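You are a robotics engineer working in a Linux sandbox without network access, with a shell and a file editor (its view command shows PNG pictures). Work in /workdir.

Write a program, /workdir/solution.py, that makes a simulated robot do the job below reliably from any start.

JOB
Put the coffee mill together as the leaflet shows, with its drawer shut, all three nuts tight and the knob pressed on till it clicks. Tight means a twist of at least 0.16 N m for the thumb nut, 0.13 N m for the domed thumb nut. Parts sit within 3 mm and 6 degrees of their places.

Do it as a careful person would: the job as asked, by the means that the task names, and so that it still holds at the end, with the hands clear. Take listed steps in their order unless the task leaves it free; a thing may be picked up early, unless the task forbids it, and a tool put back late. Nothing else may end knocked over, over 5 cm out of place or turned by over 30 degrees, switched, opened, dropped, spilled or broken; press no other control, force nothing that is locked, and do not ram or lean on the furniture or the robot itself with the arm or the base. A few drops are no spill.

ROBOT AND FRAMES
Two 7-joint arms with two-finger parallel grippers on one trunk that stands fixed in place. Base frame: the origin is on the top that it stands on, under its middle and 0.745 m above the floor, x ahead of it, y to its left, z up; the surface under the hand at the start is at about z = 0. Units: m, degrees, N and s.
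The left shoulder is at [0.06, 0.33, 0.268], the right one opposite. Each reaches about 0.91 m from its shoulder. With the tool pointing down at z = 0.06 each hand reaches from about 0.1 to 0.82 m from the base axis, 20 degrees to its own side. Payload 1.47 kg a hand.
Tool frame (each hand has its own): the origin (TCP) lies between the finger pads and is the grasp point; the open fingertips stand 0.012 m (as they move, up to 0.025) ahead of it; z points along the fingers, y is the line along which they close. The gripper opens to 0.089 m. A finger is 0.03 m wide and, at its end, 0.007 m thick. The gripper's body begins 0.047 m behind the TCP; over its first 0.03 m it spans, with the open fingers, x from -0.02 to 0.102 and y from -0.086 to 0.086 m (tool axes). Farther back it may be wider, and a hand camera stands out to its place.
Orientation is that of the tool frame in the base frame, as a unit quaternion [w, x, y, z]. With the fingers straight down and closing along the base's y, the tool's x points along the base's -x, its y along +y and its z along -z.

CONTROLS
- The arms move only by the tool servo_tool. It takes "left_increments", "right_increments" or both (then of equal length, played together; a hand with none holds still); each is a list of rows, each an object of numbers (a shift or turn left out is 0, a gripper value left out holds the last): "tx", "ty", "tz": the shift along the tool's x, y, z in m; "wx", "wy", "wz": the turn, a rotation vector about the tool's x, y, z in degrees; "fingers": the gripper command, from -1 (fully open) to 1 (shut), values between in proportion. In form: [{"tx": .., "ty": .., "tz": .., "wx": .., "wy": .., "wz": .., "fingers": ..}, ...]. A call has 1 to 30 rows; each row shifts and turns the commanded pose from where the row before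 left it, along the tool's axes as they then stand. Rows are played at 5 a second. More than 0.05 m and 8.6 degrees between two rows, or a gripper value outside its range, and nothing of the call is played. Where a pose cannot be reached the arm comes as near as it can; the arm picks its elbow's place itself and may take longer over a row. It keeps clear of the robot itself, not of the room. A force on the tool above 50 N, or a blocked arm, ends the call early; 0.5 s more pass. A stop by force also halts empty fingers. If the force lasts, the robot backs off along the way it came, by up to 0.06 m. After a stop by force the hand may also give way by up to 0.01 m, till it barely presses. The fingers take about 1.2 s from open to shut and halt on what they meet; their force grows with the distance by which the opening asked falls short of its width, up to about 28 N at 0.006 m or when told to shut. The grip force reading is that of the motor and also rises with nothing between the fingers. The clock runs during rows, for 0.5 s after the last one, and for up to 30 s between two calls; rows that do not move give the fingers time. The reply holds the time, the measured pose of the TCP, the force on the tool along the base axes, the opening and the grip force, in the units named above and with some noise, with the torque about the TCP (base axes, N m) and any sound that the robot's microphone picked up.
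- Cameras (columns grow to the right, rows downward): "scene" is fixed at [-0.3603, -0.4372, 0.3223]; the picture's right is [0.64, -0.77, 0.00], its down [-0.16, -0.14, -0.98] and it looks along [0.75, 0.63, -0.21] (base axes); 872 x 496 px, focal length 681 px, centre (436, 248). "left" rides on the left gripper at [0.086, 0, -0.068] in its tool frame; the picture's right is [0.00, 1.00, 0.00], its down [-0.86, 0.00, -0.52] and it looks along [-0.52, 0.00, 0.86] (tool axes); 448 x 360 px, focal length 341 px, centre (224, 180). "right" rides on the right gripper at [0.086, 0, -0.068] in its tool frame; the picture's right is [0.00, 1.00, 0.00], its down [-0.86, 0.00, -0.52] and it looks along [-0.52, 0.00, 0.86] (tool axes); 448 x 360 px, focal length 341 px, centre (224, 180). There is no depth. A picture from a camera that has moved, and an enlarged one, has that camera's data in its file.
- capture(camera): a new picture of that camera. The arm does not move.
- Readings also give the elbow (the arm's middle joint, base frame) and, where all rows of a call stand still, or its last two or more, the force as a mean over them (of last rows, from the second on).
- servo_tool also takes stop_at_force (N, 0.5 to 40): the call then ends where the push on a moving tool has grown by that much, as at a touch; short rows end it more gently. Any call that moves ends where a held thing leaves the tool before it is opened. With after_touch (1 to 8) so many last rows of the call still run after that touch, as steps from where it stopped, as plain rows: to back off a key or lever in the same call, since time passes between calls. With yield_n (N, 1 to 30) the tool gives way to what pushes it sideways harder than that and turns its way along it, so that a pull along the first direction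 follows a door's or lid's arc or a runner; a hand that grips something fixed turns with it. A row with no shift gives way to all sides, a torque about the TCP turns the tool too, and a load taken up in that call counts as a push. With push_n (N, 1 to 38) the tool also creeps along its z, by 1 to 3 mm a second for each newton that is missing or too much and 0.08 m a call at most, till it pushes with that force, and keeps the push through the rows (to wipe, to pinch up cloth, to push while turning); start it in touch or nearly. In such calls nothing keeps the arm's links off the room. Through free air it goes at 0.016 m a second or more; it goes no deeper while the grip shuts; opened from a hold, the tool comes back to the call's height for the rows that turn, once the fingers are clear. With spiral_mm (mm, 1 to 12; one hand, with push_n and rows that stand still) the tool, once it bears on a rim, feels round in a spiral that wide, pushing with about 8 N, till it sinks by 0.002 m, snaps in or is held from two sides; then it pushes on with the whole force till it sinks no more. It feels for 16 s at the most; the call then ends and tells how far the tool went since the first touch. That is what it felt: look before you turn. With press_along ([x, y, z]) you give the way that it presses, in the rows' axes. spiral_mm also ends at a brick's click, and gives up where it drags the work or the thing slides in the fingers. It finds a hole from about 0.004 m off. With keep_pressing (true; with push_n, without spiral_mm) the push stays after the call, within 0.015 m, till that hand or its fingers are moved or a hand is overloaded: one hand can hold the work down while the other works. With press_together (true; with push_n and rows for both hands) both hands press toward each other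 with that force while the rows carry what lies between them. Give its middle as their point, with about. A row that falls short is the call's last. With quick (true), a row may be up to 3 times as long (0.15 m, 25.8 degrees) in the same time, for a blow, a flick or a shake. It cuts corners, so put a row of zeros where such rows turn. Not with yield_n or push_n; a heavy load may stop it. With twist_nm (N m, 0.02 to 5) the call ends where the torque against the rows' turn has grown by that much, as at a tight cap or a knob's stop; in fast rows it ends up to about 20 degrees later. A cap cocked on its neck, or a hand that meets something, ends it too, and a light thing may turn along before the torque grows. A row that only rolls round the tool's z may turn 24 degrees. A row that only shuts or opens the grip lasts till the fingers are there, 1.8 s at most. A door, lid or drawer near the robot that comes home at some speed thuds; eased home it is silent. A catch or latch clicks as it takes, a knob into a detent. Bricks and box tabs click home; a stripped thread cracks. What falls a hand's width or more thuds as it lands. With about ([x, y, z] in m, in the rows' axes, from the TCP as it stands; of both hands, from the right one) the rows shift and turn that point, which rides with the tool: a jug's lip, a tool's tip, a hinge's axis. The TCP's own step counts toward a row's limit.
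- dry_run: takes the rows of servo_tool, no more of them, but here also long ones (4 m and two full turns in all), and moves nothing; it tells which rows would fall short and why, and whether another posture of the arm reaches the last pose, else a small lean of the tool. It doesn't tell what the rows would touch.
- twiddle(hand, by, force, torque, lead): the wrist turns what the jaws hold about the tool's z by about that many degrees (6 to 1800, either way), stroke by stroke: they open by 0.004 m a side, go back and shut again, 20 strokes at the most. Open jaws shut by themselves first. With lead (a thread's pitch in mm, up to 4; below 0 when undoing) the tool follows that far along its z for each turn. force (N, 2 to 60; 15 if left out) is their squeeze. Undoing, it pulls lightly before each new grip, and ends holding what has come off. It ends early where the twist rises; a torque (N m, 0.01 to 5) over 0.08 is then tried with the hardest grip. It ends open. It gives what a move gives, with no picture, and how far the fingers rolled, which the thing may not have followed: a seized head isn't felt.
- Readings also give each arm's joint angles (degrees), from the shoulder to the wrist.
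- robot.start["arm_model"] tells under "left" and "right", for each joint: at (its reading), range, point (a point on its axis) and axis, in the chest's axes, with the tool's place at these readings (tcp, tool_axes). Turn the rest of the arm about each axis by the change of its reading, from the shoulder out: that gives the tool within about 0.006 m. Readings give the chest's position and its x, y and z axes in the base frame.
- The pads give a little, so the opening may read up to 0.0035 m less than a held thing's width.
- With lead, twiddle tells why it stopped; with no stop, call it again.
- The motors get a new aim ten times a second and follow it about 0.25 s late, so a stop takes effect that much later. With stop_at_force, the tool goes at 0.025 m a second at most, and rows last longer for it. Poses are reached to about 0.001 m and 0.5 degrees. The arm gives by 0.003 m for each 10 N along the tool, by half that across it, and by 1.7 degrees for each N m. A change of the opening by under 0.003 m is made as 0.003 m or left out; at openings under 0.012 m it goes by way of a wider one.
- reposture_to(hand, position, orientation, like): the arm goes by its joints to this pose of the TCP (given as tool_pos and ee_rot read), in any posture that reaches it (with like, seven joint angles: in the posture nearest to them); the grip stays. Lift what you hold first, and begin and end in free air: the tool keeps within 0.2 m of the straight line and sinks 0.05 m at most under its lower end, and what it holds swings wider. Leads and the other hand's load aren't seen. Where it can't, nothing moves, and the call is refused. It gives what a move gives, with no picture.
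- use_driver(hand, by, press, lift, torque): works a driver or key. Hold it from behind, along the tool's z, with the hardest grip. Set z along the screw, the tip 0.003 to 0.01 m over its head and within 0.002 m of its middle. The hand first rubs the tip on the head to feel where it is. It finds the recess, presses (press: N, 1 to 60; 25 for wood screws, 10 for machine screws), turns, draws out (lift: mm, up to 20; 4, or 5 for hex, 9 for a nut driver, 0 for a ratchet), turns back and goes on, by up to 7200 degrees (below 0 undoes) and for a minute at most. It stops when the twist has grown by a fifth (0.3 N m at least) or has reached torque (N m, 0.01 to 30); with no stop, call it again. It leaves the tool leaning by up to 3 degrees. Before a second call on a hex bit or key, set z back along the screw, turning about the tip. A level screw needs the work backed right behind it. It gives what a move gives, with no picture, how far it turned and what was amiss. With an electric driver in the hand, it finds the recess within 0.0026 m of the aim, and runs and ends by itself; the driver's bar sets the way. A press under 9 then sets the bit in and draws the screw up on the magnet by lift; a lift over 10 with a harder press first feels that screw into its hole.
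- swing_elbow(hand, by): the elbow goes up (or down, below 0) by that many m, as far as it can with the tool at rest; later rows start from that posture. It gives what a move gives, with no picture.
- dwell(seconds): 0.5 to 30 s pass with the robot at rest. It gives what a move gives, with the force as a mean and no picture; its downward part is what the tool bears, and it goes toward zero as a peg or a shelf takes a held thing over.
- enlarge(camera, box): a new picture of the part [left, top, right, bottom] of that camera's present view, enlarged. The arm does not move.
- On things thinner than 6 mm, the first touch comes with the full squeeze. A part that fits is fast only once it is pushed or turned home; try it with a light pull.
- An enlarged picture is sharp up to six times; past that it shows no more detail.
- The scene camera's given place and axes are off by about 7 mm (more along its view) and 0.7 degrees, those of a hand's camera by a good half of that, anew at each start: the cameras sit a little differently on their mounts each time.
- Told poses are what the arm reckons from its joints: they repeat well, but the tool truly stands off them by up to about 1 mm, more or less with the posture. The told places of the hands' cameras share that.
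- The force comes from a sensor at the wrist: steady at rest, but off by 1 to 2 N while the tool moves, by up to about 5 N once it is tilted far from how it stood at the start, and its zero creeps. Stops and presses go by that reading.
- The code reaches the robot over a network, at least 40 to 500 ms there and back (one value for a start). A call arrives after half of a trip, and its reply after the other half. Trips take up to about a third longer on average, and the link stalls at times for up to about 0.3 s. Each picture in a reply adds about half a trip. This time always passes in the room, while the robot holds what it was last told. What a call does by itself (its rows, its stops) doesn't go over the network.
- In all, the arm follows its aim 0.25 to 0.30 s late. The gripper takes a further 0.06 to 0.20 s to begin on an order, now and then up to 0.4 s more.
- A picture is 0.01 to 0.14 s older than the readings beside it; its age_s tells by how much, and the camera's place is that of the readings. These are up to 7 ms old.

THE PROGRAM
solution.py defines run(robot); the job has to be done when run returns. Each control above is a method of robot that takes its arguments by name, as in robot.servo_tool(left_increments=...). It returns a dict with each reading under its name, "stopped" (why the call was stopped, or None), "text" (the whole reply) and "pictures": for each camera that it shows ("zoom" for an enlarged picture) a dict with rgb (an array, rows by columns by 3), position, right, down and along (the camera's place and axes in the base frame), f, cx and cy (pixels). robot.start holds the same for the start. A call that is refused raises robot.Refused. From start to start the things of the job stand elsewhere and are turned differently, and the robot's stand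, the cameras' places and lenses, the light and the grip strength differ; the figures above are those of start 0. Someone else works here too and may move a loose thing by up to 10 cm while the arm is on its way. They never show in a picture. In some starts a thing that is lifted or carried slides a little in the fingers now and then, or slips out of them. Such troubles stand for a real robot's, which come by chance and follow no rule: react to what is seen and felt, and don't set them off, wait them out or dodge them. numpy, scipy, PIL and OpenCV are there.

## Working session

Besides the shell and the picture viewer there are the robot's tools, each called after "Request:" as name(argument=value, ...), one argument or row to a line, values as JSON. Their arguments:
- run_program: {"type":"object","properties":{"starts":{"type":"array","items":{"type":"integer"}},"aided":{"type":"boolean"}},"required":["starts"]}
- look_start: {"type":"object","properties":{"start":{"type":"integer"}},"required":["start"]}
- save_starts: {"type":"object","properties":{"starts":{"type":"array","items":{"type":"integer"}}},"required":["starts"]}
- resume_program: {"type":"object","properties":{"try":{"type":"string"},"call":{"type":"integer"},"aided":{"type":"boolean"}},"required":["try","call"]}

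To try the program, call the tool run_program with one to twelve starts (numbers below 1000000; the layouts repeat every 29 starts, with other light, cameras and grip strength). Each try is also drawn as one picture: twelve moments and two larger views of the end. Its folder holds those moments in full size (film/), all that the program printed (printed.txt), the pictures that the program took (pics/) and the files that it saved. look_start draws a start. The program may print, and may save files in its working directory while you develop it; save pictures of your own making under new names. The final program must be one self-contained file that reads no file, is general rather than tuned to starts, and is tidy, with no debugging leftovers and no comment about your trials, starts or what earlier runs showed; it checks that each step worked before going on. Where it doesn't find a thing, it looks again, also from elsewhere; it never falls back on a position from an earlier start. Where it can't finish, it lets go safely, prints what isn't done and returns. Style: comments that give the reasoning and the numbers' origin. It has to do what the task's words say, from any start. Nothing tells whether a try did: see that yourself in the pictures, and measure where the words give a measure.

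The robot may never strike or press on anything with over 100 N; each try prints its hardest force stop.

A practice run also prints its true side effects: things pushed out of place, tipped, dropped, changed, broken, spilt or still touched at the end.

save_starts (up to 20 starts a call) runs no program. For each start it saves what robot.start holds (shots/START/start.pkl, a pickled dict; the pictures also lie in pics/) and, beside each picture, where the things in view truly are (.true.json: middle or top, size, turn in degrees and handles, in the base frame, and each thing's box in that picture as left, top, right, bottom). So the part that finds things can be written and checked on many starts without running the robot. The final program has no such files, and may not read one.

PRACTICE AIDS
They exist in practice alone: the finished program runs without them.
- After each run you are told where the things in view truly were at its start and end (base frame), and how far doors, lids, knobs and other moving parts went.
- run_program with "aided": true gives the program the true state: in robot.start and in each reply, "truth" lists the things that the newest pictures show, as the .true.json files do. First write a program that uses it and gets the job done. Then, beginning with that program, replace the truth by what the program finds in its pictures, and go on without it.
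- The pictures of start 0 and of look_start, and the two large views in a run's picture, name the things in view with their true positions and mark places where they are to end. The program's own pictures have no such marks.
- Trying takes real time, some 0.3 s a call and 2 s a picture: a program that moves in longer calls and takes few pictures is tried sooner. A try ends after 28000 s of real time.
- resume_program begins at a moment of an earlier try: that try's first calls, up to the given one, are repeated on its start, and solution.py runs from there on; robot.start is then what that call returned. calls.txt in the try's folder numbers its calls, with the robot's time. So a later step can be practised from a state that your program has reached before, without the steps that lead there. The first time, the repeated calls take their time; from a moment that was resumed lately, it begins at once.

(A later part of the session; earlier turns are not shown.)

```bash
cd /workdir; sed -n 1,330p src/h_job.py
```

```text
# ---------------------------------------------------------------------------------------------
# The job.
# ---------------------------------------------------------------------------------------------
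CRANK_HEADING = -90.0  # in the mill's frame: along the bridge, to the right as seen from the drawer
TRIES = 12             # for each part; setting it down to take it anew counts as one
SNUG = 0.05            # N m: clear of a free thread's drag, and under the 0.08 from which twiddle grips hard
TIGHT = {NUT: 0.22, DOME: 0.19}  # N m: 0.06 over what is asked, for the sensor's drift
PITCH = 1.0            # of all three threads


class Job(Bench):
    def __init__(self, robot):
        super().__init__(robot)
        (self.drawer, self.spindle, _, self.hopper, self.bridge, *self.nuts, _, _, _,
         self.crank, self.dome, self.knob) = self.scene.parts
        self.finishes = {DRAWER: self.shut_drawer, NUT: self.tighten_nuts, DOME: self.tighten_dome, KNOB: self.press_knob}

    def in_mill(self, part):
        return inv(self.scene.case.pose) @ part.pose

    def squared(self, part):
        """The mill's axes at the origin of a round part, in that part's frame."""
        return turn(-rotvec(self.in_mill(part)))

    def crank_at(self, to):
        """The crank's pose when it lies level on the spindle with that heading in the mill's frame."""
        return self.spindle.pose @ self.squared(self.spindle) @ shift(z=89.6) @ turn(Z, to)

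    def seat_for(self, part):
        """The heights follow from the parts' sizes.  Each way begins clear above all that the part goes over."""
        case, shape = self.scene.case, part.shape
        taken = [other.due for other in self.scene.mill[1:] if other.shape is shape]

        def lowered(base, places, high, low, rim, **more):
            return Seat(base, places, [(0, 0, high + 25), (0, 0, high), (0, 0, low)], rim, **more)

        if shape is DRAWER:
            # It is let go a third of the way in, where the slot holds it and the hand is still clear of the case.
            way = [(-40, 0, 40), (-40, 0, 20), (-40, 0, 1.2), (0, 0, 1.2)]
            return Seat(case, [shift(-CASE_HALF - 61.5, 0, PLINTH_TOP)], way)
        if shape is SPINDLE:
            return lowered(case, any_way_round(shift(z=52.6)), 45, 17, 13.7)
        if shape is RING:
            return lowered(case, any_way_round(shift(z=66.3)), 108, 28, 13.7)
        if shape is HOPPER:
            return lowered(case, any_way_round(shift(z=CASE_TOP)), 95, 18, 14.3)
        if shape is BRIDGE:
            # It follows the hopper as far as its holes allow, which leaves both lids the same room.
            over = shift(np.clip(self.in_mill(self.hopper)[0, 3], -0.5, 0.5), 0, 122)
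            return lowered(case, [over @ turn(Z, spin) for spin in (0, 180)], 55, 23, 20)
        if shape is NUT:
            posts = [y for y in (-POST_Y, POST_Y) if not any(y * due[1, 3] > 0 for due in taken)]
            return lowered(case, [place for y in posts for place in any_way_round(shift(0, y, 130))], 38, 10, 6, rest=6.0)
        if shape is LID:
            # It has about 0.8 mm of play toward the bridge and as much in the hopper's rim, so it goes midway.
            # Tipped by 10 degrees, round side first, it has 1.3 mm more on the side of the rim.
            sides = [spin for spin in (0, 180) if not any(turn(Z, spin)[0, 0] * due[0, 0] > 0 for due in taken)]
            bridge = self.in_mill(self.bridge)
            midway = self.squared(self.hopper) @ shift((bridge - self.in_mill(self.hopper))[0, 3] / 2, 0, 34.8)
            places = [midway @ turn(Z, wrap(heading(bridge[:, 0]), 180) + spin) for spin in sides]
            lean = shift(0.7) @ spun(np.eye(4), (43, 0, 7.2), 10 * Y)
            return lowered(self.hopper, places, 42, 13, 6.5, beyond=0.0, lean=lean, beside=[self.bridge])
        if shape is WHEEL:
            return lowered(self.spindle, any_way_round(shift(z=77.4)), 50, 38, 12.4)
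        if shape is CRANK:
            # A loose crank sags, unless it lies along the bridge, where a thumb nut bears it.
            to = min((CRANK_HEADING, -CRANK_HEADING), key=lambda to: self.holder_for(to)[0] + 4 * (to != CRANK_HEADING))
            return lowered(self.spindle, [inv(self.spindle.pose) @ self.crank_at(to)], 38, 26, 11.7)
        if shape is DOME:
            return lowered(self.spindle, any_way_round(shift(z=101.2)), 28, 10, 5, rest=5.8)
        return lowered(self.crank, any_way_round(shift(CRANK_ARM, 0, 11)), 36, 15, 10.5, rest=1.5)

    # ---- bringing a part to its seat ----

    def keep_off(self):
        """Nothing is set down where the drawer has yet to pass."""
        if self.drawer.due is not None:
            return []
        seat = self.seat_for(self.drawer)
        return [(DRAWER, seat.pose(0, step)) for step in seat.way]

    def carry(self, part, seat, plan):
        hand = plan.hand
        if not hand.part:
            self.pick(part, plan)
        try:
            self.hover(hand, seat, plan.index)
        except Setback:
            part.failures.append((hand, (seat.pose(plan.index) if hand.part else plan.start) @ plan.grip))
            raise
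        if seat.beside:
            seat.places = self.seat_for(part).places
        (self.slide_in if part is self.drawer and seat.base in self.scene.mill else self.lower)(hand, seat, plan.index)
        self.let_go(hand)
        part.failures = []
        if seat.base not in self.scene.mill:
            self.look_again(part)

    def bring(self, part):
        """Puts the part on the mill, or else does what makes that possible next time."""
        if part is self.crank and part.middle[2] < CASE_TOP and not any(hand.part for hand in self.hands):
            self.set_square()
        seat, planner = self.seat_for(part), self.planner(part)
        plan = planner.plan(seat)
        # An awkward grip, or one that keeps failing, is worse than setting the part down to take it anew.
        limit = plan.cost - 2 if plan and len(part.failures) < 3 else COSTLIEST
        if limit > 4 and not self.in_the_way(part, seat):
            aside, moving = self.resting_plan(planner, self.keep_off(), limit, seat)
            if moving:
                trace("setting down", aside.pose(moving.index)[:3, 3], tilt_of(aside.pose(moving.index)), plan and plan.cost)
                return self.carry(part, aside, moving)
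        if not plan:
            return self.make_room(part, seat)
        trace("to seat", part.name, round(plan.cost, 1), "tilt", round(angle((seat.pose(plan.index) @ plan.grip)[:3, 2], -Z)))
        for hand in self.hands:
            hand.heard = ""
        self.carry(part, seat, plan)
        part.due = inv(self.scene.case.pose) @ seat.base.pose @ seat.places[plan.index]
        if part in (self.hopper, self.bridge):
            self.centre(part, plan.hand)

    def centre(self, part, hand):
        """The nuts will clamp the hopper and the bridge, and a lid has under 2 mm of play between the two.

        So if either is off, the fingers that have just let it go come back and shut a little aside.
        """
        tool, opening = hand.pose @ shift(z=STAND_OFF), hand.opening
        for _ in range(3):
            pictures = self.look_at_mill(hand, apply(self.hopper.pose, 42 * Z), 75)
            for thing in dict.fromkeys((self.hopper, part)):
                sure, pose = self.measure(thing, pictures, (2, 2, 1, 0.01, 0.01, 2))
                if sure < 0.5:
                    return
                thing.pose = pose
            off = self.in_mill(part)[0, 3] - (part is self.bridge) * self.in_mill(self.hopper)[0, 3]
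            trace("centring", part.name, round(sure, 2), off, self.in_mill(part)[:3, 3], self.in_mill(self.hopper)[:3, 3], show=(pictures, [(part.shape, part.pose)]))
            if abs(off) < 0.45:
                return
            tool = shift(-off * self.scene.case.pose[:3, 0]) @ tool
            hand.move(tool @ shift(z=-STAND_OFF))
            hand.feel(tool, 5.0, 5.0)
            hand.align(tool, 0.2)
            hand.open_to(0)
            hand.open_to(opening)
            hand.move(tool @ shift(z=-STAND_OFF), step=12.0)

    def loose(self, but):
        return [part for part in self.scene.parts if part.pose is not None and part.due is None and part is not but]

    def in_the_way(self, part, seat):
        sweep = seat.sweep(0, part.shape.skin[:700], 8) + 50 * Z
        return [other for other in self.loose(part) if gap(sweep, [(other.shape, shift(z=50) @ other.pose)]) < 18]

    def make_room(self, part, seat):
        """Sets aside what lies in the way to the seat or close by the part, or else pushes the part into the open."""
        def neighbours(nearest, farthest):
            loose = [(norm(o.middle - part.middle) - o.shape.radius - part.shape.radius, i, o) for i, o in enumerate(self.loose(part))]
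            return [other for far, _, other in sorted(loose) if nearest <= far < farthest]

        held = [hand.part for hand in self.hands if hand.part]
        for other in held or self.in_the_way(part, seat) + neighbours(-np.inf, 30) + [None] + neighbours(30, 90):
            if other:
                keep_off = self.keep_off() + [(part.shape, part.pose)] * (other is not part)
                aside, moving = self.resting_plan(self.planner(other), keep_off)
                if moving:
                    trace("making room", other.name, aside.pose(moving.index)[:3, 3])
                    return self.carry(other, aside, moving)
            if not held and other not in neighbours(-np.inf, 90) and self.nudge(other or part):
                return None
        if not held:
            part.lose()
        raise Setback(f"no way was found to handle the {part.name}")

    def pushes(self, part):
        """Shifts along the table that would bring the part into the open, the best first."""
        solids, body = self.scene.solids(part), apply(part.pose, part.shape.skin[:700])
        solids += self.keep_off() if part is not self.drawer else []
        room, options = min(0.0, gap(body + 1.5 * Z, solids)), []
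        for bearing, far in itertools.product(range(0, 360, 15), (45, 75)):
            by = far * turn(Z, bearing)[:3, 0]
            end = part.middle + by
            # It may roll on a little, so there has to be bare wood ahead of it.
            if on_map(self.scene.bare, np.array([end, end + 30 * unit(by)])).all():
                if all(gap(body + 1.5 * Z + t * by, solids) > room - 1 for t in np.linspace(0, 1, 12)):
                    tools = [shift(end) @ turn(Z, spin) @ DOWN for spin in (0, 90, 180, 270)]
                    strain = min(hand.strain(tool) for hand in self.hands for tool in tools)
                    ring = end + (part.shape.radius + 5) * np.array([pose[:3, 0] for pose in any_way_round(np.eye(4))])
                    crowded = np.mean([gap(point[None] + 50 * Z, [(s, shift(z=50) @ p) for s, p in solids]) < 12 for point in ring])
                    cloth = max((on_map(heap.shape.inside, end) for heap in self.scene.heaps), default=-np.inf)
                    cost = min(strain, 4) + 10 * crowded + far / 100 + max(0, cloth + part.shape.radius + 45) / 10
                    options.append((cost, bearing, by))
        return [by for cost, _, by in sorted(options, key=lambda option: option[:2]) if cost < 6]

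    def nudge(self, part):
        """Pushes a part that can't be gripped where it lies with the shut fingers.  Tells whether there was a way."""
        if part.middle[2] > CASE_TOP:
            return False
        body, floor = apply(part.pose, part.shape.skin), lowest(part.shape, part.pose)
        for by in self.pushes(part)[:20]:
            frame, ways = shift(part.middle) @ turn(Z, heading(by)), []
            ahead = apply(inv(frame), body)
            for lean, aside, spin, height in itertools.product((0, -20, 20), (0, -20, 20, -40, 40), range(0, 360, 90), (0.3, 0.9)):
                tool = turn(X, aside) @ turn(Y, lean) @ turn(Z, spin) @ DOWN @ shift(z=-tip_ahead(0))
                # The tips are below the part's middle, and start 5 mm behind all of it that lies in their lane.
                tool = shift(z=(floor - part.middle[2]) * (1 - height) - apply(tool, hull(0))[:, 2].min()) @ tool
                points = apply(tool, hull(0))
                x, y, _ = points[points[:, 2] < ahead[:, 2].max() + 3].T
                lane = ahead[(y.min() - 4 < ahead[:, 1]) & (ahead[:, 1] < y.max() + 4)]
                tool = frame @ shift(lane[:, 0].min(initial=0) - x.max() - 5) @ tool
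                ways.append([shift(z=STAND_OFF) @ tool, tool, shift(by + 5 * unit(by)) @ tool])
            cost, hand, way = self.best_way(ways, 0, [part])
            trace("nudge", part.name, by, cost, hand and angle(way[1][:3, 2], -Z))
            if cost < 5:
                hand, way = self.begin([way], 0, [part], None)
                if not hand.feel(way[1], 5.0, 5.0):
                    hand.feel(way[2], 8.0, 4.0)
                part.pose = shift((hand.pose - way[1])[:3, 3] * [1, 1, 0]) @ part.pose
                hand.move(shift(z=STAND_OFF) @ hand.pose, step=12.0)
                hand.open_to(FULL_OPEN)
                self.look_again(part)
                return True
        return False

    def slide_in(self, hand, seat, index):
        """The drawer has 1.5 mm of headroom, so its height is found by setting its end on the plinth."""
        before, inward = seat.pose(index, seat.way[2]) @ inv(hand.hold), seat.base.pose[:3, 0]
        hand.align(shift(z=5) @ before)
        hand.feel(shift(z=-5) @ before, 2.5, 1.0)
        trace("plinth", (hand.pose - before)[:3, 3], hand.read("wrist_force"))
        start = shift(z=hand.pose[2, 3] + 1.0 - before[2, 3]) @ before
        end = shift(-seat.way[2][0, 3] * inward) @ start
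        hand.align(start)
        hand.feel(end, 4.0)
        trace("slid", (hand.pose - end)[:3, 3], hand.read("wrist_force"))
        if (end - hand.pose)[:3, 3] @ inward > 8:
            hand.part.failures.append((hand, end))
            hand.doubt = True
            hand.move(start, 5.0)
            raise Setback("the drawer doesn't go in")
        hand.feel(shift(z=-4) @ hand.pose, 2.5, 1.0)

    def measure_square(self):
        """How far the spindle has to be turned for its square to lie along the bridge."""
        spindle, blockers = self.spindle, self.scene.blockers(self.spindle)
        pictures = self.look_closer(apply(spindle.pose, SQUARE.middle), 14, blockers)
        poses = [fit(SQUARE, spindle.pose @ turn(Z, spin), pictures, (2, 1.2, 0.8, 0.5, 0.3, 0.2), (2, 2, 2, 0.1, 0.1, 20), blockers)
                 for spin in range(0, 90, 10)]
        sure, pose = max(((agreement(SQUARE, pose, pictures, blockers, 0.2), pose) for pose in poses), key=lambda f: f[0])
        trace("square", (pose - spindle.pose)[:3, 3], [(round(heading(p[:, 0]) % 90), round(agreement(SQUARE, p, pictures, blockers, 0.2), 2)) for p in poses], show=(pictures, [(SQUARE, pose)]))
        if sure < 0.4:
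            self.look_at_mill(self.hand_for(spindle.middle), spindle.middle, 60)
            raise Setback("the spindle's square wasn't made out")
        spindle.pose = pose
        return wrap(-heading(self.in_mill(spindle)[:, 0]), 90)

    def set_square(self):
        """The crank has 10 degrees of play on the square, so half of that is near enough."""
        for _ in range(3):
            by = self.measure_square()
            if abs(by) < 5:
                return
            grip = self.spindle.pose @ shift(z=93) @ DOWN @ shift(z=-tip_ahead(6.6))
            tools = [grip @ turn(Z, spin) for spin in (0, 90, 180, 270)]
            hand, (above, tool, _) = self.begin([[t @ shift(z=-30), t, t @ turn(Z, -by)] for t in tools], 20, [self.spindle])
            hand.align(above)
            hand.feel(tool, 5.0, 5.0)
            hand.align(tool)
            hand.open_to(0)
            hand.move(hand.pose @ turn(Z, -by))
            hand.open_to(20)
            hand.move(hand.pose @ shift(z=-STAND_OFF), step=12.0)
            self.spindle.pose = self.spindle.pose @ turn(Z, by)
        raise Setback("the spindle's square doesn't stay as it is turned")

    # ---- work with an empty hand ----

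    def best_way(self, ways, opening, touched, hands=None, also=()):
        """Of several ways (lists of tool poses) for an empty hand the best, as its cost, the hand and the way."""
        solids, points = self.scene.solids(*touched) + list(also), hull(round(opening))
        options = [(max(touched[0].awkwardness(hand, way[0]), *map(hand.strain, way)), hand, way)
                   for way in ways for hand in hands or self.hands]
        best = (np.inf, None, None)
        for cost, hand, way in sorted(options, key=lambda option: option[0]):
            if cost < best[0]:
                sweep = np.vstack([apply(p, points) for a, b in zip(way, way[1:]) for p in between(a, b, 10)])
                cost += tightness(gap(sweep, solids, 5))
                if cost < best[0] and all(hand.fits(pose, solids) for pose in (shift(z=45) @ way[0], *way)):
                    best = cost, hand, way
        return best

    def begin(self, ways, opening, touched, hands=None):
        """Brings a hand to the start of the best of the ways."""
        _, hand, way = self.best_way(ways, opening, touched, hands)
        if not hand:
            raise Setback(f"no hand can get at the {touched[0].name}")
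        if not hands:
            self.park(self.other(hand))
        hand.open_to(opening)
        touched[0].failures.append((hand, way[0]))
        self.travel(hand, way[0])
        touched[0].failures.pop()
        return hand, way

    def shut_drawer(self, drawer):
        """Pushes on the drawer's knob with the side of the shut fingers."""
        case = self.scene.case
        drawer.due = shift(-CASE_HALF, 0, PLINTH_TOP)
        out, inward = -CASE_HALF - (inv(case.pose) @ drawer.pose)[0, 3], case.pose[:3, 0]
        knob = case.pose @ drawer.due @ shift(-23.8, 0, 21.4)
        ways = []
        for lean, aside, spin in itertools.product((0, -15, -30, 15), (0, -20, 20), range(0, 360, 30)):
            tool = turn(X, aside) @ turn(Y, lean) @ turn(Z, spin) @ DOWN @ shift(z=8 - tip_ahead(0))
            points = apply(tool, hull(0))
            tool = knob @ shift(-points[norm(points[:, 1:], axis=1) < 7, 0].max()) @ tool
            ways.append([shift(along * inward) @ tool for along in (-out - 10, 2.0)])
        hand, (_, end) = self.begin(ways, 0, [drawer])
        hand.feel(end, 10.0)
        trace("pushed", hand.name, hand.pose[:3, 3] - end[:3, 3], hand.read("wrist_force"))
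        drawer.pose = shift(min(0.0, (hand.pose - end)[:3, 3] @ inward + 2.0) * inward) @ case.pose @ drawer.due
        hand.move(shift(-8 * inward) @ hand.pose, step=8.0)
        hand.move(shift(-10 * inward + 70 * Z) @ hand.pose)
        hand.open_to(FULL_OPEN)
        return None

    def turning_ways(self, nut):
        """The fingers come down to the foot of the knurl, and turn by up to 120 degrees either way."""
        site = nut.sites[0]
        grip = shift(nut.pose[:3, 3]) @ site.pose @ shift(z=site.band / 2 + (1.0 if nut.shape is NUT else -1.5) - tip_ahead(site.width))
        return [[tool @ shift(z=-STAND_OFF), tool, tool @ turn(Z, 120), tool, tool @ turn(Z, -120)] for tool in any_way_round(grip)]
```

```bash
cd /workdir; sed -n 331,600p src/h_job.py
```

```text
    def screw_down(self, nut, torque, hands=None):
        """Turns the nut till the twist has risen to that torque.  If that is SNUG, it stops just short of its seat."""
        hand, way = self.begin(self.turning_ways(nut), nut.sites[0].width + 13, [nut], hands)
        pictures, = self.look_sideways(hand, [(nut.middle, 22)])
        sure, pose = self.measure(nut, pictures, (3, 3, 3, 4, 4, 0.01))
        trace("before turning", round(sure, 2), (inv(self.scene.case.pose @ nut.due) @ pose)[:3, 3], round(tilt_of(pose), 1), show=(pictures, [(nut.shape, pose)]))
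        if sure < 0.4 or norm((pose - nut.pose)[:2, 3]) > 3 or tilt_of(pose) > 12:
            hand.move(hand.pose @ shift(z=-20))
            self.inspect(nut)
            raise Setback(f"the {nut.name} isn't where it was")
        tool = shift(apply(pose, nut.shape.middle) - nut.middle) @ way[1]
        nut.pose = pose
        hand.move(tool @ shift(z=-STAND_OFF), step=15.0)
        hand.feel(tool, 5.0, 5.0)
        turns = (self.in_mill(nut) - nut.due)[2, 3] / PITCH + (2.5 if torque > SNUG else -0.6)
        sunk, stopped = 0.0, ""
        while turns > 0.1 and "torque asked" not in stopped:
            # The hand drifts by a few tenths of a mm in each turn, so it is set right after every second one.
            hand.align(shift(z=-sunk) @ tool @ turn(Z, rotvec(inv(tool) @ hand.pose)[2]))
            reply = hand.call("twiddle", hand=hand.name, by=360.0 * min(turns, 2), lead=PITCH, torque=torque)
            stopped, sunk = reply["stopped"] or "", (tool - hand.pose)[2, 3]
            turns -= 1 if stopped else 2
            trace("twiddle", reply["stopped"], (hand.pose - tool)[:3, 3], round(hand.roll(hand.pose)), hand.opening, hand.read("wrist_force"), [l for l in reply["text"].split("truth")[0].split("\n") if l.startswith(("fingers", "strokes", "sound"))], truth_of(nut.name))
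        nut.pose = shift(z=-min(sunk, (self.in_mill(nut) - nut.due)[2, 3])) @ nut.pose
        hand.move(hand.pose @ shift(z=-STAND_OFF), step=12.0)
        if torque > SNUG and "torque asked" not in stopped:
            raise Setback(f"the {nut.name} didn't get tight")
        return hand

    def tighten_nuts(self, nut):
        """A nut that is tightened alone tips the bridge up, so the first is only run down till the second is tight."""
        first, second = self.nuts
        if nut is first:
            return self.screw_down(nut, SNUG)
        self.screw_down(second, TIGHT[NUT])
        self.inspect(first, self.screw_down(first, TIGHT[NUT]))
        return self.screw_down(second, TIGHT[NUT])  # the first may have taken some of its load

    def measure_crank(self):
        """The heading of the crank on the mill.  It may have been turned any way."""
        blockers = self.scene.blockers(self.crank, self.knob if self.knob.due is not None else None)
        pictures = self.look_closer(self.crank_at(0)[:3, 3], 92, [])
        self.measure_case(pictures, self.crank, self.knob)
        poses = sorted((self.crank_at(to) for to in range(0, 360, 3)),
                       key=lambda pose: -scan(CRANK, pose, np.zeros((1, 3)), pictures, 2.0, blockers)[0])
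        sure, pose = settle(CRANK, poses[:4], pictures, blockers, (3, 3, 3, 4, 4, 6))
        trace("crank", round(sure, 2), heading((inv(self.scene.case.pose) @ pose)[:, 0]), tilt_of(pose), truth_of("crank"), show=(pictures, [(CRANK, pose)]))
        if sure < 0.35:
            raise Setback("the crank wasn't made out")
        self.crank.pose = pose
        if self.knob.due is not None:
            self.knob.pose = pose @ shift(CRANK_ARM, 0, 11)
        return heading(self.in_mill(self.crank)[:, 0])

    def point_crank(self):
        """Turns the crank to its heading with the fingers loosely astride its arm."""
        for _ in range(4):
            by = wrap(CRANK_HEADING - self.measure_crank())
            if abs(by) < 2.5:
                return
            ways = []
            for spin, total in itertools.product((0, 180), (by, by - np.copysign(360, by))):
                # The fingers have 1.2 mm of play each side, which is 1.2 degrees at their outer edges.
                arc = np.linspace(0, total + np.copysign(1.2, total), int(abs(total) / 8) + 2)
                fork = shift(41, 0, 4.5) @ turn(Z, spin) @ DOWN @ shift(z=-tip_ahead(14))
                tools = [self.crank_at(CRANK_HEADING - by + t) @ fork for t in arc]
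                ways.append([tools[0] @ shift(z=-STAND_OFF), *tools])
            hand, way = self.begin(ways, 20, [self.crank, self.knob])
            hand.align(way[0])
            hand.feel(way[1], 5.0, 5.0)
            hand.open_to(14)
            hand.servo(rows_along([hand.pose, *way[1:]]) + [{}, {}], stop_at_force=8.0)
            hand.open_to(20)
            hand.move(hand.pose @ shift(z=-STAND_OFF), step=12.0)
        raise Setback("the crank doesn't stay as it is turned")

    def holder_for(self, to):
        """The cost, the hand, its way and its opening for stopping the crank when that has this heading.

        The fingers stand astride the crank's end or, shut, in its way.  They lean far over, so that
        the other hand has room to turn.
        """
        dome = Thing("", DOME, self.crank_at(to) @ shift(z=11), self.dome.sites)
        turning, options = self.turning_ways(dome), [(np.inf, None, None, 0)]
        swept = [(PALM, way[1]) for way in turning[::2]]
        for hand in self.hands:
            strain, turner, way = self.best_way(turning, 34, [self.dome, self.crank], [self.other(hand)])
            if not turner:
                continue
            other_arm = turner.joints.bones(turner.plain_posture(way[0]))
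            for bearings, depth, opening in (((0, -15, 15), 9, 18.5), ((-90, -70, -110), -10, 0)):
                tools = [self.crank_at(to) @ shift(CRANK_ARM, 0, 7) @ turn(Z, bearing) @ turn(Y, lean) @ turn(Z, spin) @ DOWN
                         @ shift(z=depth - tip_ahead(opening)) for bearing in bearings for lean in (55, 66, 78) for spin in (0, 180)]
                ways = [[tool @ shift(z=-30), tool] for tool in tools if hand.keeps_from(tool, other_arm)]
                cost, _, way = self.best_way(ways, opening, [self.crank], [hand], swept)
                options.append((strain + cost, hand, way, opening))
        return min(options, key=lambda option: option[0])

    def tighten_dome(self, dome):
        """The spindle would turn along with the nut, so the other hand stops the crank."""
        cost, holder, way, opening = self.holder_for(self.measure_crank())
        if cost == np.inf:
            raise Setback("no hand can hold the crank")
        trace("holding", cost, holder.name, opening)
        self.park(self.other(holder))
        holder.open_to(opening and opening + 7)
        self.travel(holder, way[0])
        try:
            holder.align(way[0])
            holder.feel(way[1], 5.0, 5.0)
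            holder.open_to(opening)
            hand = self.screw_down(dome, TIGHT[DOME], [self.other(holder)])
        finally:
            holder.open_to(opening and opening + 7)
            holder.move(holder.pose @ shift(z=-50), step=12.0)
            self.park(holder)
        return hand

    def press_knob(self, knob):
        """Presses with the shut fingers, harder and harder, till it clicks."""
        def clicked():
            return any(sound in hand.heard for hand in self.hands for sound in ("snap", "click"))

        top = shift(knob.pose[:3, 3]) @ shift(z=KNOB.high[2]) @ DOWN @ shift(z=PAD_END - tip_ahead(0))
        hand, (_, end) = self.begin([[tool @ shift(z=-15), tool @ shift(z=4)] for tool in any_way_round(top)], 0, [knob])
        hand.feel(end, 3.0, 2.0)
        trace("on knob", (hand.pose - top)[:3, 3], truth_of("knob"))
        for force in (14.0, 26.0, 38.0):
            hand.servo([{}] * 10, push_n=force)
            trace("pressed", force, (hand.pose - top)[:3, 3], hand.read("wrist_force"), [h.heard for h in self.hands], truth_of("knob"))
            if clicked():
                break
        # The arm gives under the push, so the first 10 mm or so of the way back only ease that.
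        hand.servo(rows_along(between(hand.pose, hand.pose @ shift(z=-STAND_OFF - 10), 6.0)) + [{}, {}])
        hand.open_to(FULL_OPEN)
        self.measure_crank()
        if not clicked():
            self.inspect(knob)
            raise Setback("the knob didn't click")

    # ---- checking ----

    def misfit(self, part):
        """How far the part is from its place: the shift of its middle in the mill's frame, and the angle."""
        pose, due, middle = self.in_mill(part), part.due, part.shape.middle
        if part in (self.crank, self.knob):
            due = turn(Z, heading(apply(pose, middle)) - heading(apply(due, middle))) @ due
        return apply(pose, middle) - apply(due, middle), apart(pose, due)[1] if part.shape.period else tilt_of(pose)

    def inspect(self, part, hand=None):
        """Makes sure by pictures that the part sits in its place.  Before it is taken off, a second look is taken."""
        scene, shape = self.scene, part.shape
        for near in ([True] if hand else []) + [False]:
            point = apply(part.pose, (-10, 0, 25)) if part is self.drawer and not near else part.middle
            if near:
                pictures = self.look_at_mill(hand, point, shape.radius + 10)
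            else:
                shots = [(point, shape.radius + 14), (point, 130)]
                pictures, wide = self.look_twice(hand or self.hand_for(point), shots, scene.blockers(part))
                self.measure_case(wide)
            due = scene.case.pose @ part.due
            found = [self.measure(part, pictures, (3, 3, 3, 4, 4, 4), start) for start in (part.pose, due)]
            if not near and max(sure for sure, _ in found) < scene.SURE and part is not self.drawer:
                heights = lowest(shape, due) + np.array([-4, 24])  # it may hang askew on a rim
                found.append(recognise(shape, point[:2], pictures, (0, 30), scene.blockers(part), heights))
            sure, pose = max(found, key=lambda f: f[0])
            part.pose = pose if sure > 0.4 else part.pose
            off, turned = self.misfit(part)
            trace("inspect", part.name, [round(f[0], 2) for f in found], off, round(turned, 1), truth_of(part.name), show=(pictures, [(shape, pose)]))
            # A crank sags by up to 6 degrees till its nut is tight.
            sag = part is self.crank and not self.dome.done
            if sure > 0.4 and norm(off) < 2.5 + 1.5 * sag and turned < 4.5 + 3.5 * sag:
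                return
        if sure <= 0.4:
            part.lose()
        elif shape not in self.finishes or norm(off[1:] if part is self.drawer else off[:2]) > 3:
            part.due = None
        raise Setback(f"the {part.name} doesn't sit right")

    def fit_part(self, part):
        """One try at a step of the leaflet.  Tells whether it is done."""
        if part.pose is None:
            self.look_for(part, self.scene.case.middle if part.missed_at is None else part.missed_at)
        if part.due is None:
            self.bring(part)
        if part.due is None:
            return False
        hand = min(self.hands, key=lambda hand: norm(hand.pose[:3, 3] - part.middle))
        self.inspect(part, self.finishes[part.shape](part) if part.shape in self.finishes else hand)
        if part in (self.dome, self.knob):
            self.point_crank()
        return True

    def assemble(self):
        """Takes the steps in order.  If a part has come off again, it goes back to that step."""
        tries, doubt = collections.Counter(), None
        while todo := [part for part in self.scene.parts if not part.done]:
            part = todo[0]
            tries[part] += 1
            if tries[part] > TRIES:
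                return
            try:
                if doubt is not None:
                    point, doubt = doubt, None
                    self.take_stock(point)
                part.done = self.fit_part(part)
                checkpoint(self, part)
            except (Setback, self.hands[0].robot.Refused) as setback:
                print(f"Trying again, as {setback}.")
                tries[part] += 4 * isinstance(setback, Lost)
                doubt = setback.point if isinstance(setback, Obstructed) else None
            for part in self.scene.parts:
                part.done &= part.due is not None

    def stand_clear(self):
        """Sets down what is still held, and takes both hands out of the way."""
        for hand in sorted(self.hands, key=lambda hand: hand.pose[2, 3], reverse=True):
            for step in (self.set_aside, self.put_down, self.park):
                with contextlib.suppress(Setback, hand.robot.Refused):
                    if hand.part or step == self.park:
                        step(hand)

    def set_aside(self, hand):
        aside, moving = self.resting_plan(self.planner(hand.part), [])
        if moving:
            self.carry(hand.part, aside, moving)

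    def put_down(self, hand):
        hand.feel(shift(z=-lowest(hand.part.shape, hand.part.pose) - 3) @ hand.pose, 4.0, 5.0)
        self.let_go(hand)


def run(robot):
    job = Job(robot)
    for _ in range(3):
        try:
            job.get_bearings()
        except (Setback, robot.Refused) as setback:
            print(f"Looking again, as {setback}.")
        else:
            checkpoint(job, None)
            job.assemble()
            break
    job.stand_clear()
    left = [part.name for part in job.scene.parts if not part.done]
    print("Not fitted: " + ", ".join(left) + "." if left else "The mill is put together.")
```

```bash
cd /workdir; for s in 89 58 55; do echo "== $s"; grep -nE 'Trying|Looking|twisted|felt round|setting down|making room|nudge|watched|centring|saved|on mill|refused' runs/033_start$s/printed.txt | cut -c1-150 | grep -v '^[0-9]*: \[' ; done | awk '{print}' | head -150
```

```text
== 89
1:#45 refused [[ -24.2  -37.8   -0.2  133.1   -0.    84.6 -134.2]
3:#49 refused [[ -19.7  -37.9   -3.3  133.2   -1.9   84.6 -132. ]
5:#53 refused [[  -4.3  -39.3  -13.9  133.    -8.7   85.4 -124.3]
23:=== saved found at call 168  t=225.8 cpu=40
38:=== saved s0 at call 235  t=317.6 cpu=42
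53:=== saved s1 at call 288  t=372.3 cpu=44
68:=== saved s2 at call 354  t=458.4 cpu=58
82:#418 centring hopper 0.86 1.19 [ 1.2 -0.5 80.1] [ 1.2 -0.5 80.1] [v34]
84:#437 centring hopper 0.87 0.07 [ 0.1  0.5 80.4] [ 0.1  0.5 80.4] [v36]
87:=== saved s3 at call 448  t=555.6 cpu=64
101:#512 centring bridge bar 0.79 -0.1 [  0.3   0.1 121.8] [ 0.4  0.2 80. ] [v47]
104:=== saved s4 at call 525  t=629.3 cpu=67
106:#525 setting down [ 433.8 -206.5   24.6] 105.0 None 
131:=== saved s5 at call 661  t=968.5 cpu=141
157:=== saved s6 at call 796  t=1309.5 cpu=146
162:Trying again, as the half lid isn't where it was.
179:=== saved s7 at call 882  t=1414.2 cpu=157
196:=== saved s8 at call 946  t=1481.4 cpu=161
211:=== saved s9 at call 1007  t=1549.8 cpu=168
228:=== saved s10 at call 1098  t=1658.7 cpu=173
230:#1098 setting down [444.7 -59.8  23.1] 105.0 None 
237:#1141 setting down [386.9 354.9  20.4] 90.0 10.19 
250:#1218 watched 0.9 [-1.9 -1.5  0.2] [-0.  -0.1  0. ] [v127]
268:=== saved s11 at call 1301  t=2146.4 cpu=221
289:=== saved s12 at call 1382  t=2252.1 cpu=227
== 58
1:#45 refused [[ -23.4  -37.9   -0.8  133.3   -0.4   84.6 -133.9]
3:#49 refused [[ -19.3  -38.    -3.6  133.4   -2.1   84.6 -131.9]
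5:#53 refused [[  -4.1  -39.5  -14.   133.2   -8.8   85.5 -124.3]
31:=== saved found at call 234  t=371.2 cpu=57
40:#288 watched 0.62 [ 0.4 -0.1 -0.4] [ 0.1 -0.1  0.1] [v5]
49:=== saved s0 at call 319  t=507.1 cpu=63
51:#319 setting down [328.  360.   25.5] 90.0 None 
71:=== saved s1 at call 422  t=649.8 cpu=74
86:=== saved s2 at call 483  t=726.7 cpu=80
100:#544 centring hopper 0.84 0.65 [ 0.7  0.2 79.6] [ 0.7  0.2 79.6] [v40]
102:#559 centring hopper 0.83 -0.22 [-0.2  0.6 79.5] [-0.2  0.6 79.5] [v42]
105:=== saved s3 at call 570  t=827.5 cpu=85
119:#636 centring bridge bar 0.78 -0.06 [  0.1  -0.6 122.1] [ 0.1  0.6 80. ] [v53]
122:=== saved s4 at call 649  t=916.1 cpu=88
141:=== saved s5 at call 738  t=1170.9 cpu=91
168:=== saved s6 at call 872  t=1580.7 cpu=96
185:=== saved s7 at call 936  t=1660.6 cpu=105
202:=== saved s8 at call 1002  t=1750.5 cpu=115
217:=== saved s9 at call 1060  t=1830.2 cpu=126
234:=== saved s10 at call 1150  t=1957.8 cpu=131
259:=== saved s11 at call 1269  t=2304.7 cpu=140
262:#1286 on mill knob [367.3 184.2  72.2] 0.0 [v135]
263:#1290 on mill knob [333.  149.   77.9] 0.0 [v136]
264:#1294 on mill knob [333.  185.   77.9] 0.0 [v137]
265:#1299 on mill knob [325.1 241.   77.4] 0.0 [v138]
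286:#1527 setting down [244.9 -63.5  23.6] 90.0 7.61 
313:=== saved s12 at call 1639  t=2873.5 cpu=204
== 55
1:#45 refused [[ -24.4  -38.2   -0.1  133.5   -0.1   84.6 -134.5]
3:#49 refused [[ -20.1  -38.3   -3.   133.5   -1.9   84.6 -132.4]
5:#53 refused [[  -4.6  -39.7  -13.6  133.4   -8.7   85.5 -124.5]
25:=== saved found at call 182  t=317.8 cpu=53
40:=== saved s0 at call 262  t=455.6 cpu=55
55:=== saved s1 at call 330  t=550.4 cpu=58
70:=== saved s2 at call 396  t=652.9 cpu=69
84:#456 centring hopper 0.89 -0.31 [-0.3  0.6 79.9] [-0.3  0.6 79.9] [v34]
87:=== saved s3 at call 467  t=746.0 cpu=74
101:#532 centring bridge bar 0.76 -0.16 [ -0.3  -0.7 122.2] [-0.1  0.5 80.1] [v45]
104:=== saved s4 at call 545  t=847.1 cpu=76
123:=== saved s5 at call 638  t=1116.7 cpu=80
136:#681 twisted [-0.5 -0.2  0. ] [-1.8  1.5 -2.6] 
150:=== saved s6 at call 768  t=1512.2 cpu=85
167:=== saved s7 at call 832  t=1601.4 cpu=94
175:#871 watched 0.71 [ 1.7  0.3 -3. ] [ 0.6 -7.7  0.6] [v85]
185:=== saved s8 at call 899  t=1701.6 cpu=100
200:=== saved s9 at call 960  t=1787.9 cpu=110
217:=== saved s10 at call 1048  t=1925.2 cpu=116
242:=== saved s11 at call 1164  t=2268.6 cpu=125
251:#1210 watched 0.67 [-0.2  0.6 -2.2] [ 0.5 -5.6 -2. ] [v131]
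265:=== saved s12 at call 1251  t=2408.9 cpu=133
```

```bash
cd /workdir; cat src/e_find.py
```

```text
# ---------------------------------------------------------------------------------------------
# Finding things: colour suggests spots, a scan of the edges suggests poses there, and the pose
# that the pictures bear out best after fitting is taken.
# ---------------------------------------------------------------------------------------------
TABLE = ((60, 660), (-540, 660))  # the x and y that are searched: what the two hands reach
GRID = 4.0
CELLS = np.stack(np.meshgrid(*(np.arange(a, b, GRID) for a, b in TABLE), 0, indexing="ij"), -1)[:, :, 0]


def best_views(pictures, point, blockers, count=4):
    """The pictures that show the point unhidden and most centrally."""
    around = point + 12.0 * np.array([X, -X, Y, -Y, Z])
    ranked = [(-p.shows(around, blockers).sum() + norm((p.project(point) - p.size / 2) / p.size), p) for p in pictures]
    return [p for rank, p in sorted(ranked, key=lambda r: r[0])[:count] if rank < -1]


def stuff_maps(pictures, height, blockers):
    """What the pictures say each cell of the table is made of, if it lies at that height."""
    points = (CELLS + height * Z).reshape(-1, 3)
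    total, count = np.zeros((len(points), len(STUFFS)), np.float32), np.full(len(points), 0.5, np.float32)
    for picture in pictures:
        seen = picture.shows(points, blockers)
        total[seen] += picture.stuff_at(points[seen])
        count[seen] += 1
    return (total / count[:, None]).reshape(*CELLS.shape[:2], -1)


def anchor(shape):
    """The middle of a shape's coloured faces, which is what the maps show of it."""
    return shape.skin[shape.stuff != "wood"].mean(0)


def spots(shape, levels, count):
    """Where the maps hold the shape's colours, in its size, with other colours round about."""
    half = int(shape.radius / GRID) + 8
    coloured, merit = shape.stuff != "wood", 0
    for spin in np.arange(0, shape.period or 1, 15):
        flat = apply(turn(Z, spin), shape.skin - anchor(shape))[:, :2]
        i, j = np.clip(np.rint(flat / GRID).astype(int) + half, 0, 2 * half).T
        stencils = {}
        for stuff in set(shape.stuff[coloured]):
            inside = np.zeros((2 * half + 1,) * 2, np.float32)
            inside[i[shape.stuff == stuff], j[shape.stuff == stuff]] = 1
            around = cv2.dilate(inside, np.ones((9, 9))) - cv2.dilate(inside, np.ones((3, 3)))
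            stencils[STUFFS.index(stuff)] = np.sqrt(inside.sum()) * (inside / inside.sum() - around / around.sum())
        for maps in levels:
            merit = np.maximum(merit, sum(cv2.filter2D(maps[..., k], -1, s) for k, s in stencils.items()))
    # Parts lie on wood, so a spot amid cloth or beyond the table's edge counts for less.
    nearby = cv2.blur(levels[0], (2 * half + 5,) * 2)
    merit = merit * (nearby[..., 0] + 0.02) / (nearby.sum(-1) + 0.02)
    peaks = np.argwhere((merit == ndimage.maximum_filter(merit, 9)) & (merit > 0.1 * merit.max()))
    peaks = peaks[np.argsort(-merit[tuple(peaks.T)])[:count]]
    return peaks * GRID + [TABLE[0][0], TABLE[1][0]]


def attitudes(shape, least, most):
    """The ways a shape may be turned, with its axis between so many degrees off the vertical."""
    step = np.clip(560 / shape.radius, 6, 24)  # about 10 mm at its far end
    spins = np.arange(0, shape.period, step) if shape.period else [0]
    tilt_step = 20 if shape.period else step
    for tilt in np.linspace(least, most, int(np.ceil((most - least) / tilt_step)) + 1):
        count = max(1, round(360 * np.sin(np.radians(tilt)) / tilt_step))
        for bearing, spin in itertools.product(np.arange(count) * 360 / count, spins):
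            yield turn(Z, bearing) @ turn(Y, tilt) @ turn(Z, spin - bearing)


def lowest(shape, pose):
    return float((shape.points @ pose[2, :3]).min() + pose[2, 3])


def tilt_of(pose):
    return angle(pose[:3, 2], Z)


def guesses(shape, spot, pictures, tilts, blockers, reach=15.0, heights=(0, 19), count=4):
    """The likeliest poses of a shape that rests near the spot, on the table or on a board."""
    within = np.clip(shape.radius / 16, 1.8, 5)
    shifts = lattice(1.4 * within, (-reach, reach), (-reach, reach), heights)
    found = []
    for pose in attitudes(shape, *tilts):
        x, y, _ = apply(pose, anchor(shape))
        pose = shift(spot[0] - x, spot[1] - y, -lowest(shape, pose)) @ pose
        merit = scan(shape, pose, shifts, pictures, within, blockers)
        found.append((merit.max(), shift(shifts[merit.argmax()]) @ pose))
    found.sort(key=lambda f: -f[0])
    return [pose for _, pose in found[:count]]


def belief(shape, pose, pictures, blockers):
    """How well edges and colours bear a pose out: true ones get over 0.5, false ones well under."""
    if lowest(shape, pose) < -4:
        return 0.0
    colour = min(1.0, colour_match(shape, pose, pictures, blockers) / 0.4)
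    return agreement(shape, pose, pictures, blockers) * colour


def settle(shape, poses, pictures, blockers, slack=None):
    """Fits the shape from each of the poses, and gives the best belief with its pose."""
    reaches = (5, 3.5, 2.5, 2, 1.5, 1.2, 0.8, 0.6)[0 if shape.radius > 40 else 2:]
    fitted = [fit(shape, pose, pictures, reaches, slack, blockers) for pose in poses]
    return max(((belief(shape, pose, pictures, blockers), pose) for pose in fitted), key=lambda f: f[0])


FLAT = (10, 10, 1, 0.2, 0.2, 10)  # slack for what stands flat on the table


def find_flat(shape, pictures, blockers, spins, count):
    """For big things that colour doesn't give away: poses from a scan of the whole table, the best first."""
    shifts = lattice(11, *((a - 360, b - 360) for a, b in TABLE), (0, 0))
    poses = [shift(360, 360) @ turn(Z, spin) for spin in spins]
    merit = np.array([scan(shape, pose, shifts, pictures, 7, most=50) for pose in poses])
    found = []
    for _ in range(count):
        turned, moved = np.unravel_index(merit.argmax(), merit.shape)
        alike = np.abs(wrap(np.subtract(spins, spins[turned]), 180)) < 40
        merit[np.ix_(alike, norm(shifts - shifts[moved], axis=1) < 100)] = -1
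        pose = fit(shape, shift(shifts[moved]) @ poses[turned], pictures, (9, 6, 4), FLAT, blockers)
        # Long edges fit anywhere along their length, so it is slid both ways till the others fit too.
        for axis in (0, 1, 0):
            slides = np.outer(np.arange(-180, 181, 3), pose[:3, axis])
            pose = shift(slides[scan(shape, pose, slides, pictures, 3, blockers, 200).argmax()]) @ pose
        pose = fit(shape, pose, pictures, (5, 3, 2, 1.5), FLAT, blockers)
        found.append((agreement(shape, pose, pictures, blockers, 1.0), pose))
    return sorted(found, key=lambda f: -f[0])


def overlap(shape, pose, solids):
    """How deep the shape would reach into other things."""
    points = apply(pose, shape.skin)
    return -min((other.distance(apply(inv(at), points)).min() for other, at in solids), default=0.0)


def ribs_up(ring, pictures):
    """Whether the ribs inside the burr ring, which belong in its lower half, are in the upper one."""
    t = np.radians(np.arange(0, 360, 1.5))
    ripples = []
    for z in (8, 20):
        points, steps = apply(ring, np.c_[18.6 * np.cos(t), 18.6 * np.sin(t), np.full(len(t), z)]), [0.0]
        for picture in pictures:
            seen = picture.shows(points, [(RING, ring)])
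            grey = sample(log_colour(picture.rgb)[..., 0], picture.project(points)[None])[0]
            steps += list(np.abs(grey - (np.roll(grey, 4) + np.roll(grey, -4)) / 2)[seen])
        ripples.append(np.median(steps))
    return ripples[1] > 1.5 * ripples[0]


def levelled(shape, pose, pictures, blockers):
    """The pose with the part's axis plumb or level, as it is on a flat top, if the pictures allow for that."""
    axis, tilt = pose[:3, 2], tilt_of(pose)
    if not shape.period and shape.radius < 30 and abs(tilt - 90) < 25:
        # Seen from the side, the outline of a short round part hardly shows which end is nearer.
        to = unit(axis * [1, 1, 0])
    elif min(tilt, 180 - tilt) < max(1.2, 80 / shape.radius):
        to = Z * np.sign(axis[2])
    else:
        return pose
    level = spun(pose, apply(pose, shape.middle), swing(axis, to))
    level = fit(shape, level, pictures, (1.2, 0.8, 0.6, 0.5), (5, 5, 5, 0.01, 0.01, 10), blockers)
    loss = agreement(shape, pose, pictures, blockers) - agreement(shape, level, pictures, blockers)
    return level if loss < 0.06 else pose


def recognise(shape, spot, pictures, tilts, blockers, heights=(0, 19)):
    """The belief in the shape's best pose near that spot, and that pose."""
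    if not pictures:
        return 0.0, None
    reach = 15 if shape.radius < 50 else 22
    sure, pose = settle(shape, guesses(shape, spot, pictures, tilts, blockers, reach, heights), pictures, blockers)
    pose = levelled(shape, pose, pictures, blockers) if sure > 0.4 else pose
    if shape in (RING, BRIDGE, WHEEL):
        # Their outlines are the same either way up, and only for the ring does it matter.
        over = shift(shape.middle) @ turn(X, 180) @ shift(-shape.middle)
        pose = pose @ over if tilt_of(pose) > 90 else pose
        pose = pose @ over if shape is RING and ribs_up(pose, pictures) else pose
    return (sure if overlap(shape, pose, blockers) < 4 else 0.0), pose


def footprint(shape, pose, margin):
    """The cells of the table that a thing covers."""
    cells = np.rint((apply(pose, shape.skin)[:, :2] - CELLS[0, 0, :2]) / GRID).astype(int)
    cells = cells[((cells >= 0) & (cells < CELLS.shape[:2])).all(1)]
    free = np.ones(CELLS.shape[:2], np.uint8)
    free[tuple(cells.T)] = 0
    return cv2.distanceTransform(free, cv2.DIST_L2, 3) <= margin / GRID


def covered(solids, margin):
    return np.any([np.zeros(CELLS.shape[:2], bool)] + [footprint(*solid, margin) for solid in solids], axis=0)


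def on_map(cells, points):
    """What a map of the table holds at the points, or at its border where they lie beyond it."""
    index = np.clip(np.rint((points - CELLS[0, 0])[..., :2] / GRID), 0, np.array(cells.shape) - 1)
    return cells[tuple(index.astype(int).T)]


def depth_in(cells):
    """How far each of the marked cells lies from the nearest that isn't."""
    return GRID * ndimage.distance_transform_edt(np.pad(cells, 1))[1:-1, 1:-1]


class Heap:
    """A crumpled cloth on the marked cells, taken to rise at 45 degrees to 60 mm.  It can stand in for a Shape.

    A part may lie against its edge, so its outer 12 mm only count as a tight squeeze.
    """

    def __init__(self, cells):
        self.inside, self.skin, self.cell = depth_in(cells) - depth_in(~cells), CELLS[cells], 0.0
        low, self.high = self.skin.min(0), self.skin.max(0) + 60 * Z
        self.middle, self.radius = (low + self.high) / 2, norm(self.high - low) / 2

    def distance(self, points):
        distance = np.maximum(0.7 * (points[:, 2] - on_map(self.inside, points)), points[:, 2] - 60)
        return np.where(distance < -12, distance, np.maximum(distance, 1.0))

    exact = distance


class Thing:
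    def __init__(self, name, shape, pose=None, sites=()):
        self.name, self.shape, self.pose, self.sites = name, shape, pose, sites
        self.due = None      # its place in the mill's frame, once it is on the mill
        self.done = False    # whether its step is finished and checked
        self.missed_at = None
        self.failures = []   # the tool poses (with their hands) at which taking or fitting it failed

    @property
    def middle(self):
        return apply(self.pose, self.shape.middle)

    def awkwardness(self, hand, tool):
        """The strain of that pose, and more if the like has failed with this thing before."""
        near = [apart(tool, pose) for failed, pose in self.failures if failed is hand]
        return hand.strain(tool) + 2.0 * sum(far < 40 and turned < 25 for far, turned in near)

    def lose(self):
        self.missed_at, self.pose, self.due = self.middle, None, None


class Scene:
    """What is known to stand where."""

    SURE = 0.55  # in close pictures, true poses get 0.6 to 0.9, and a wrong shape hardly 0.5

    def __init__(self, parts, shoulders):
        self.case, self.leaflet = Thing("case", CASE), Thing("leaflet", LEAFLET)
        self.parts, self.boards, self.heaps = parts, [], []
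        self.fixtures = [Thing("robot", FOOT, np.eye(4))] + [Thing("robot", ARM_BASE, shift(*s[:2])) for s in shoulders]
        self.bare = np.zeros(CELLS.shape[:2], bool)

    def blockers(self, *but):
        things = (self.case, self.leaflet, *self.fixtures, *self.parts)
        return [(t.shape, t.pose) for t in things if t.pose is not None and t not in but]

    def solids(self, *but):
        wall = [] if self.leaflet.pose is None else [(WALL, shift(self.leaflet.pose[0, 3] + LEAFLET_DEPTH))]
        return self.blockers(*but) + [(t.shape, t.pose) for t in self.boards + self.heaps] + wall

    @property
    def mill(self):
        return [self.case] + [part for part in self.parts if part.due is not None]

    def rested(self, shape, pose):
        """Pictures give heights to about 1 mm, so a part is taken to touch the board or table that it is that near."""
        points = apply(pose, shape.points)
        above = min([points[:, 2].min()] + [board.shape.exact(apply(inv(board.pose), points)).min() for board in self.boards])
        return shift(z=-above) @ pose if abs(above) < 2.5 else pose

    def move_mill(self, pose):
        for part in self.mill[1:]:
            part.pose = pose @ inv(self.case.pose) @ part.pose
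        self.case.pose = pose

    def find_case(self, pictures):
        best = (0.35, None)
        for spot in spots(CASE, [stuff_maps(pictures, CASE_TOP, ())], 4):
            views = best_views(pictures, np.r_[spot, CASE_TOP], (), 5)
            if views and best[0] < self.SURE:
                poses = guesses(CASE, spot, views, (0, 0), (), 28, (CASE.low[2],) * 2, 8)
                best = max(best, settle(CASE, poses, views, (), FLAT), key=lambda f: f[0])
        if best[1] is not None:
            self.move_mill(best[1])
        return best[1] is not None

    def find_surroundings(self, pictures):
        sure, pose = find_flat(LEAFLET, pictures, self.blockers(self.leaflet), range(-24, 25, 3), 4)[0]
        if sure < 0.3:
            raise Setback("the leaflet wasn't found")
        self.leaflet.pose = pose
        blockers, self.boards, tops = self.blockers(), [], [HOLDER, BATTENS]
        for sure, pose in find_flat(BOARD, pictures, blockers, range(-90, 90, 6), 10):
            if tops and sure > 0.35 and all(norm(pose[:2, 3] - board.pose[:2, 3]) > 235 for board in self.boards):
                # What stands on a board tells which of the two it is, and which way round.
                kinds = [(top, pose @ turn(Z, spin)) for top in tops for spin in (0, 180)]
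                top, pose = max(kinds, key=lambda kind: agreement(*kind, pictures, blockers, 1.5))
                tops.remove(top)
                self.boards += [Thing("board", BOARD, pose), Thing("stand", top, pose)]
        # Cloth, the room beyond the table and whatever wasn't seen don't look like wood.  Thin streaks are glare.
        other = cv2.blur(stuff_maps(pictures, 5, blockers)[..., STUFFS.index("wood")], (3, 3)) < 0.4
        self.bare = ~ndimage.binary_opening(other, np.ones((6, 6))) & (CELLS[..., 0] < self.leaflet.pose[0, 3] + 60)

    def find_parts(self, pictures, look_closer):
        """Looks for the parts whose places aren't known.

        What stands upright and plain to see is taken first, which leaves few spots for the rest.
        """
        levels = [stuff_maps(pictures, height, self.blockers()) for height in (8, 20, 32)]

        def account_for(shape, pose):
            for maps in levels:
                maps[footprint(shape, pose, 8)] = 0

        for blocker in self.blockers():
            account_for(*blocker)
        for tilts, count in (((0, 0), 3), ((0, 40), 5), ((50, 180), 3)):
            for part in sorted((p for p in self.parts if p.pose is None), key=lambda p: -p.shape.radius):
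                shape = part.shape
                # A round part has few ways to lie, so all of them are tried early.
                ways = (0, 180) if not shape.period and (shape.radius < 30 or tilts[1]) else tilts
                for spot in spots(shape, levels, count):
                    blockers, point = self.blockers(), np.r_[spot, 15]
                    if not tilts[1]:
                        sure, pose = recognise(shape, spot, best_views(pictures, point, blockers), ways, blockers)
                        if sure < 0.5:
                            continue
                        point = apply(pose, shape.middle)
                    sure, pose = recognise(shape, spot, look_closer(point, shape.radius + 14), ways, blockers)
                    trace("candidate", part.name, spot, ways, round(sure, 2))
                    if sure > self.SURE - 0.07 * (shape.radius > 50):  # a large outline fits less by chance
                        part.pose = self.rested(shape, pose)
                        account_for(shape, pose)
                        self.bare |= footprint(shape, pose, 10)
                        break

    def find_heaps(self):
        """What is neither bare wood nor a known thing, and is over 60 mm across, is kept away from."""
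        big = covered([solid for solid in self.blockers() if solid[0].radius > 90], 16)
        other = ~self.bare & ~big & (CELLS[..., 0] < self.leaflet.pose[0, 3] + 60)
        blobs, _ = ndimage.label(ndimage.binary_opening(other, np.ones((6, 6))))
        labels = np.unique(blobs[depth_in(blobs > 0) > 30])
        self.heaps = [Thing("cloth", Heap(blobs == label), np.eye(4)) for label in labels]
        # A part that is seen aslant smears its colour over the wood round it.
        self.bare |= other & ~np.isin(blobs, labels) & covered([s for s in self.blockers() if s[0].radius <= 90], 35)

    def free_spots(self, part, keep_off):
        """Places with room for the part and a hand, the best first, and the map of level wood that is free.

        A board is better than the table, since a leaning hand can reach down beside it.
        """
        on_board = covered([(t.shape, t.pose) for t in self.boards], 6)
        level = ndimage.binary_erosion(on_board, iterations=3) | ~on_board
        big = [solid for solid in self.solids(part) if solid[0].radius > 90 and solid[0] not in (BOARD, WALL)] + keep_off
        small = [solid for solid in self.solids(part) if solid[0].radius <= 90]
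        free = self.bare & level & ~covered(small, 8) & ~covered(big, 40)
        room = depth_in(free)
        cost = np.where(room > min(part.shape.radius + 5, 40), np.maximum(part.shape.radius + 40 - room, 0) / 10, np.inf)
        cost += (norm(CELLS - part.middle, axis=-1) + norm(CELLS - self.case.pose[:3, 3], axis=-1)) / 200 - on_board
        found = []
        while len(found) < 6 and cost.min() < np.inf:
            cell = np.unravel_index(cost.argmin(), cost.shape)
            found.append(CELLS[cell] + on_board[cell] * BOARD_TOP * Z)
            cost[norm(CELLS - CELLS[cell], axis=-1) < 90] = np.inf
        return found, free
```

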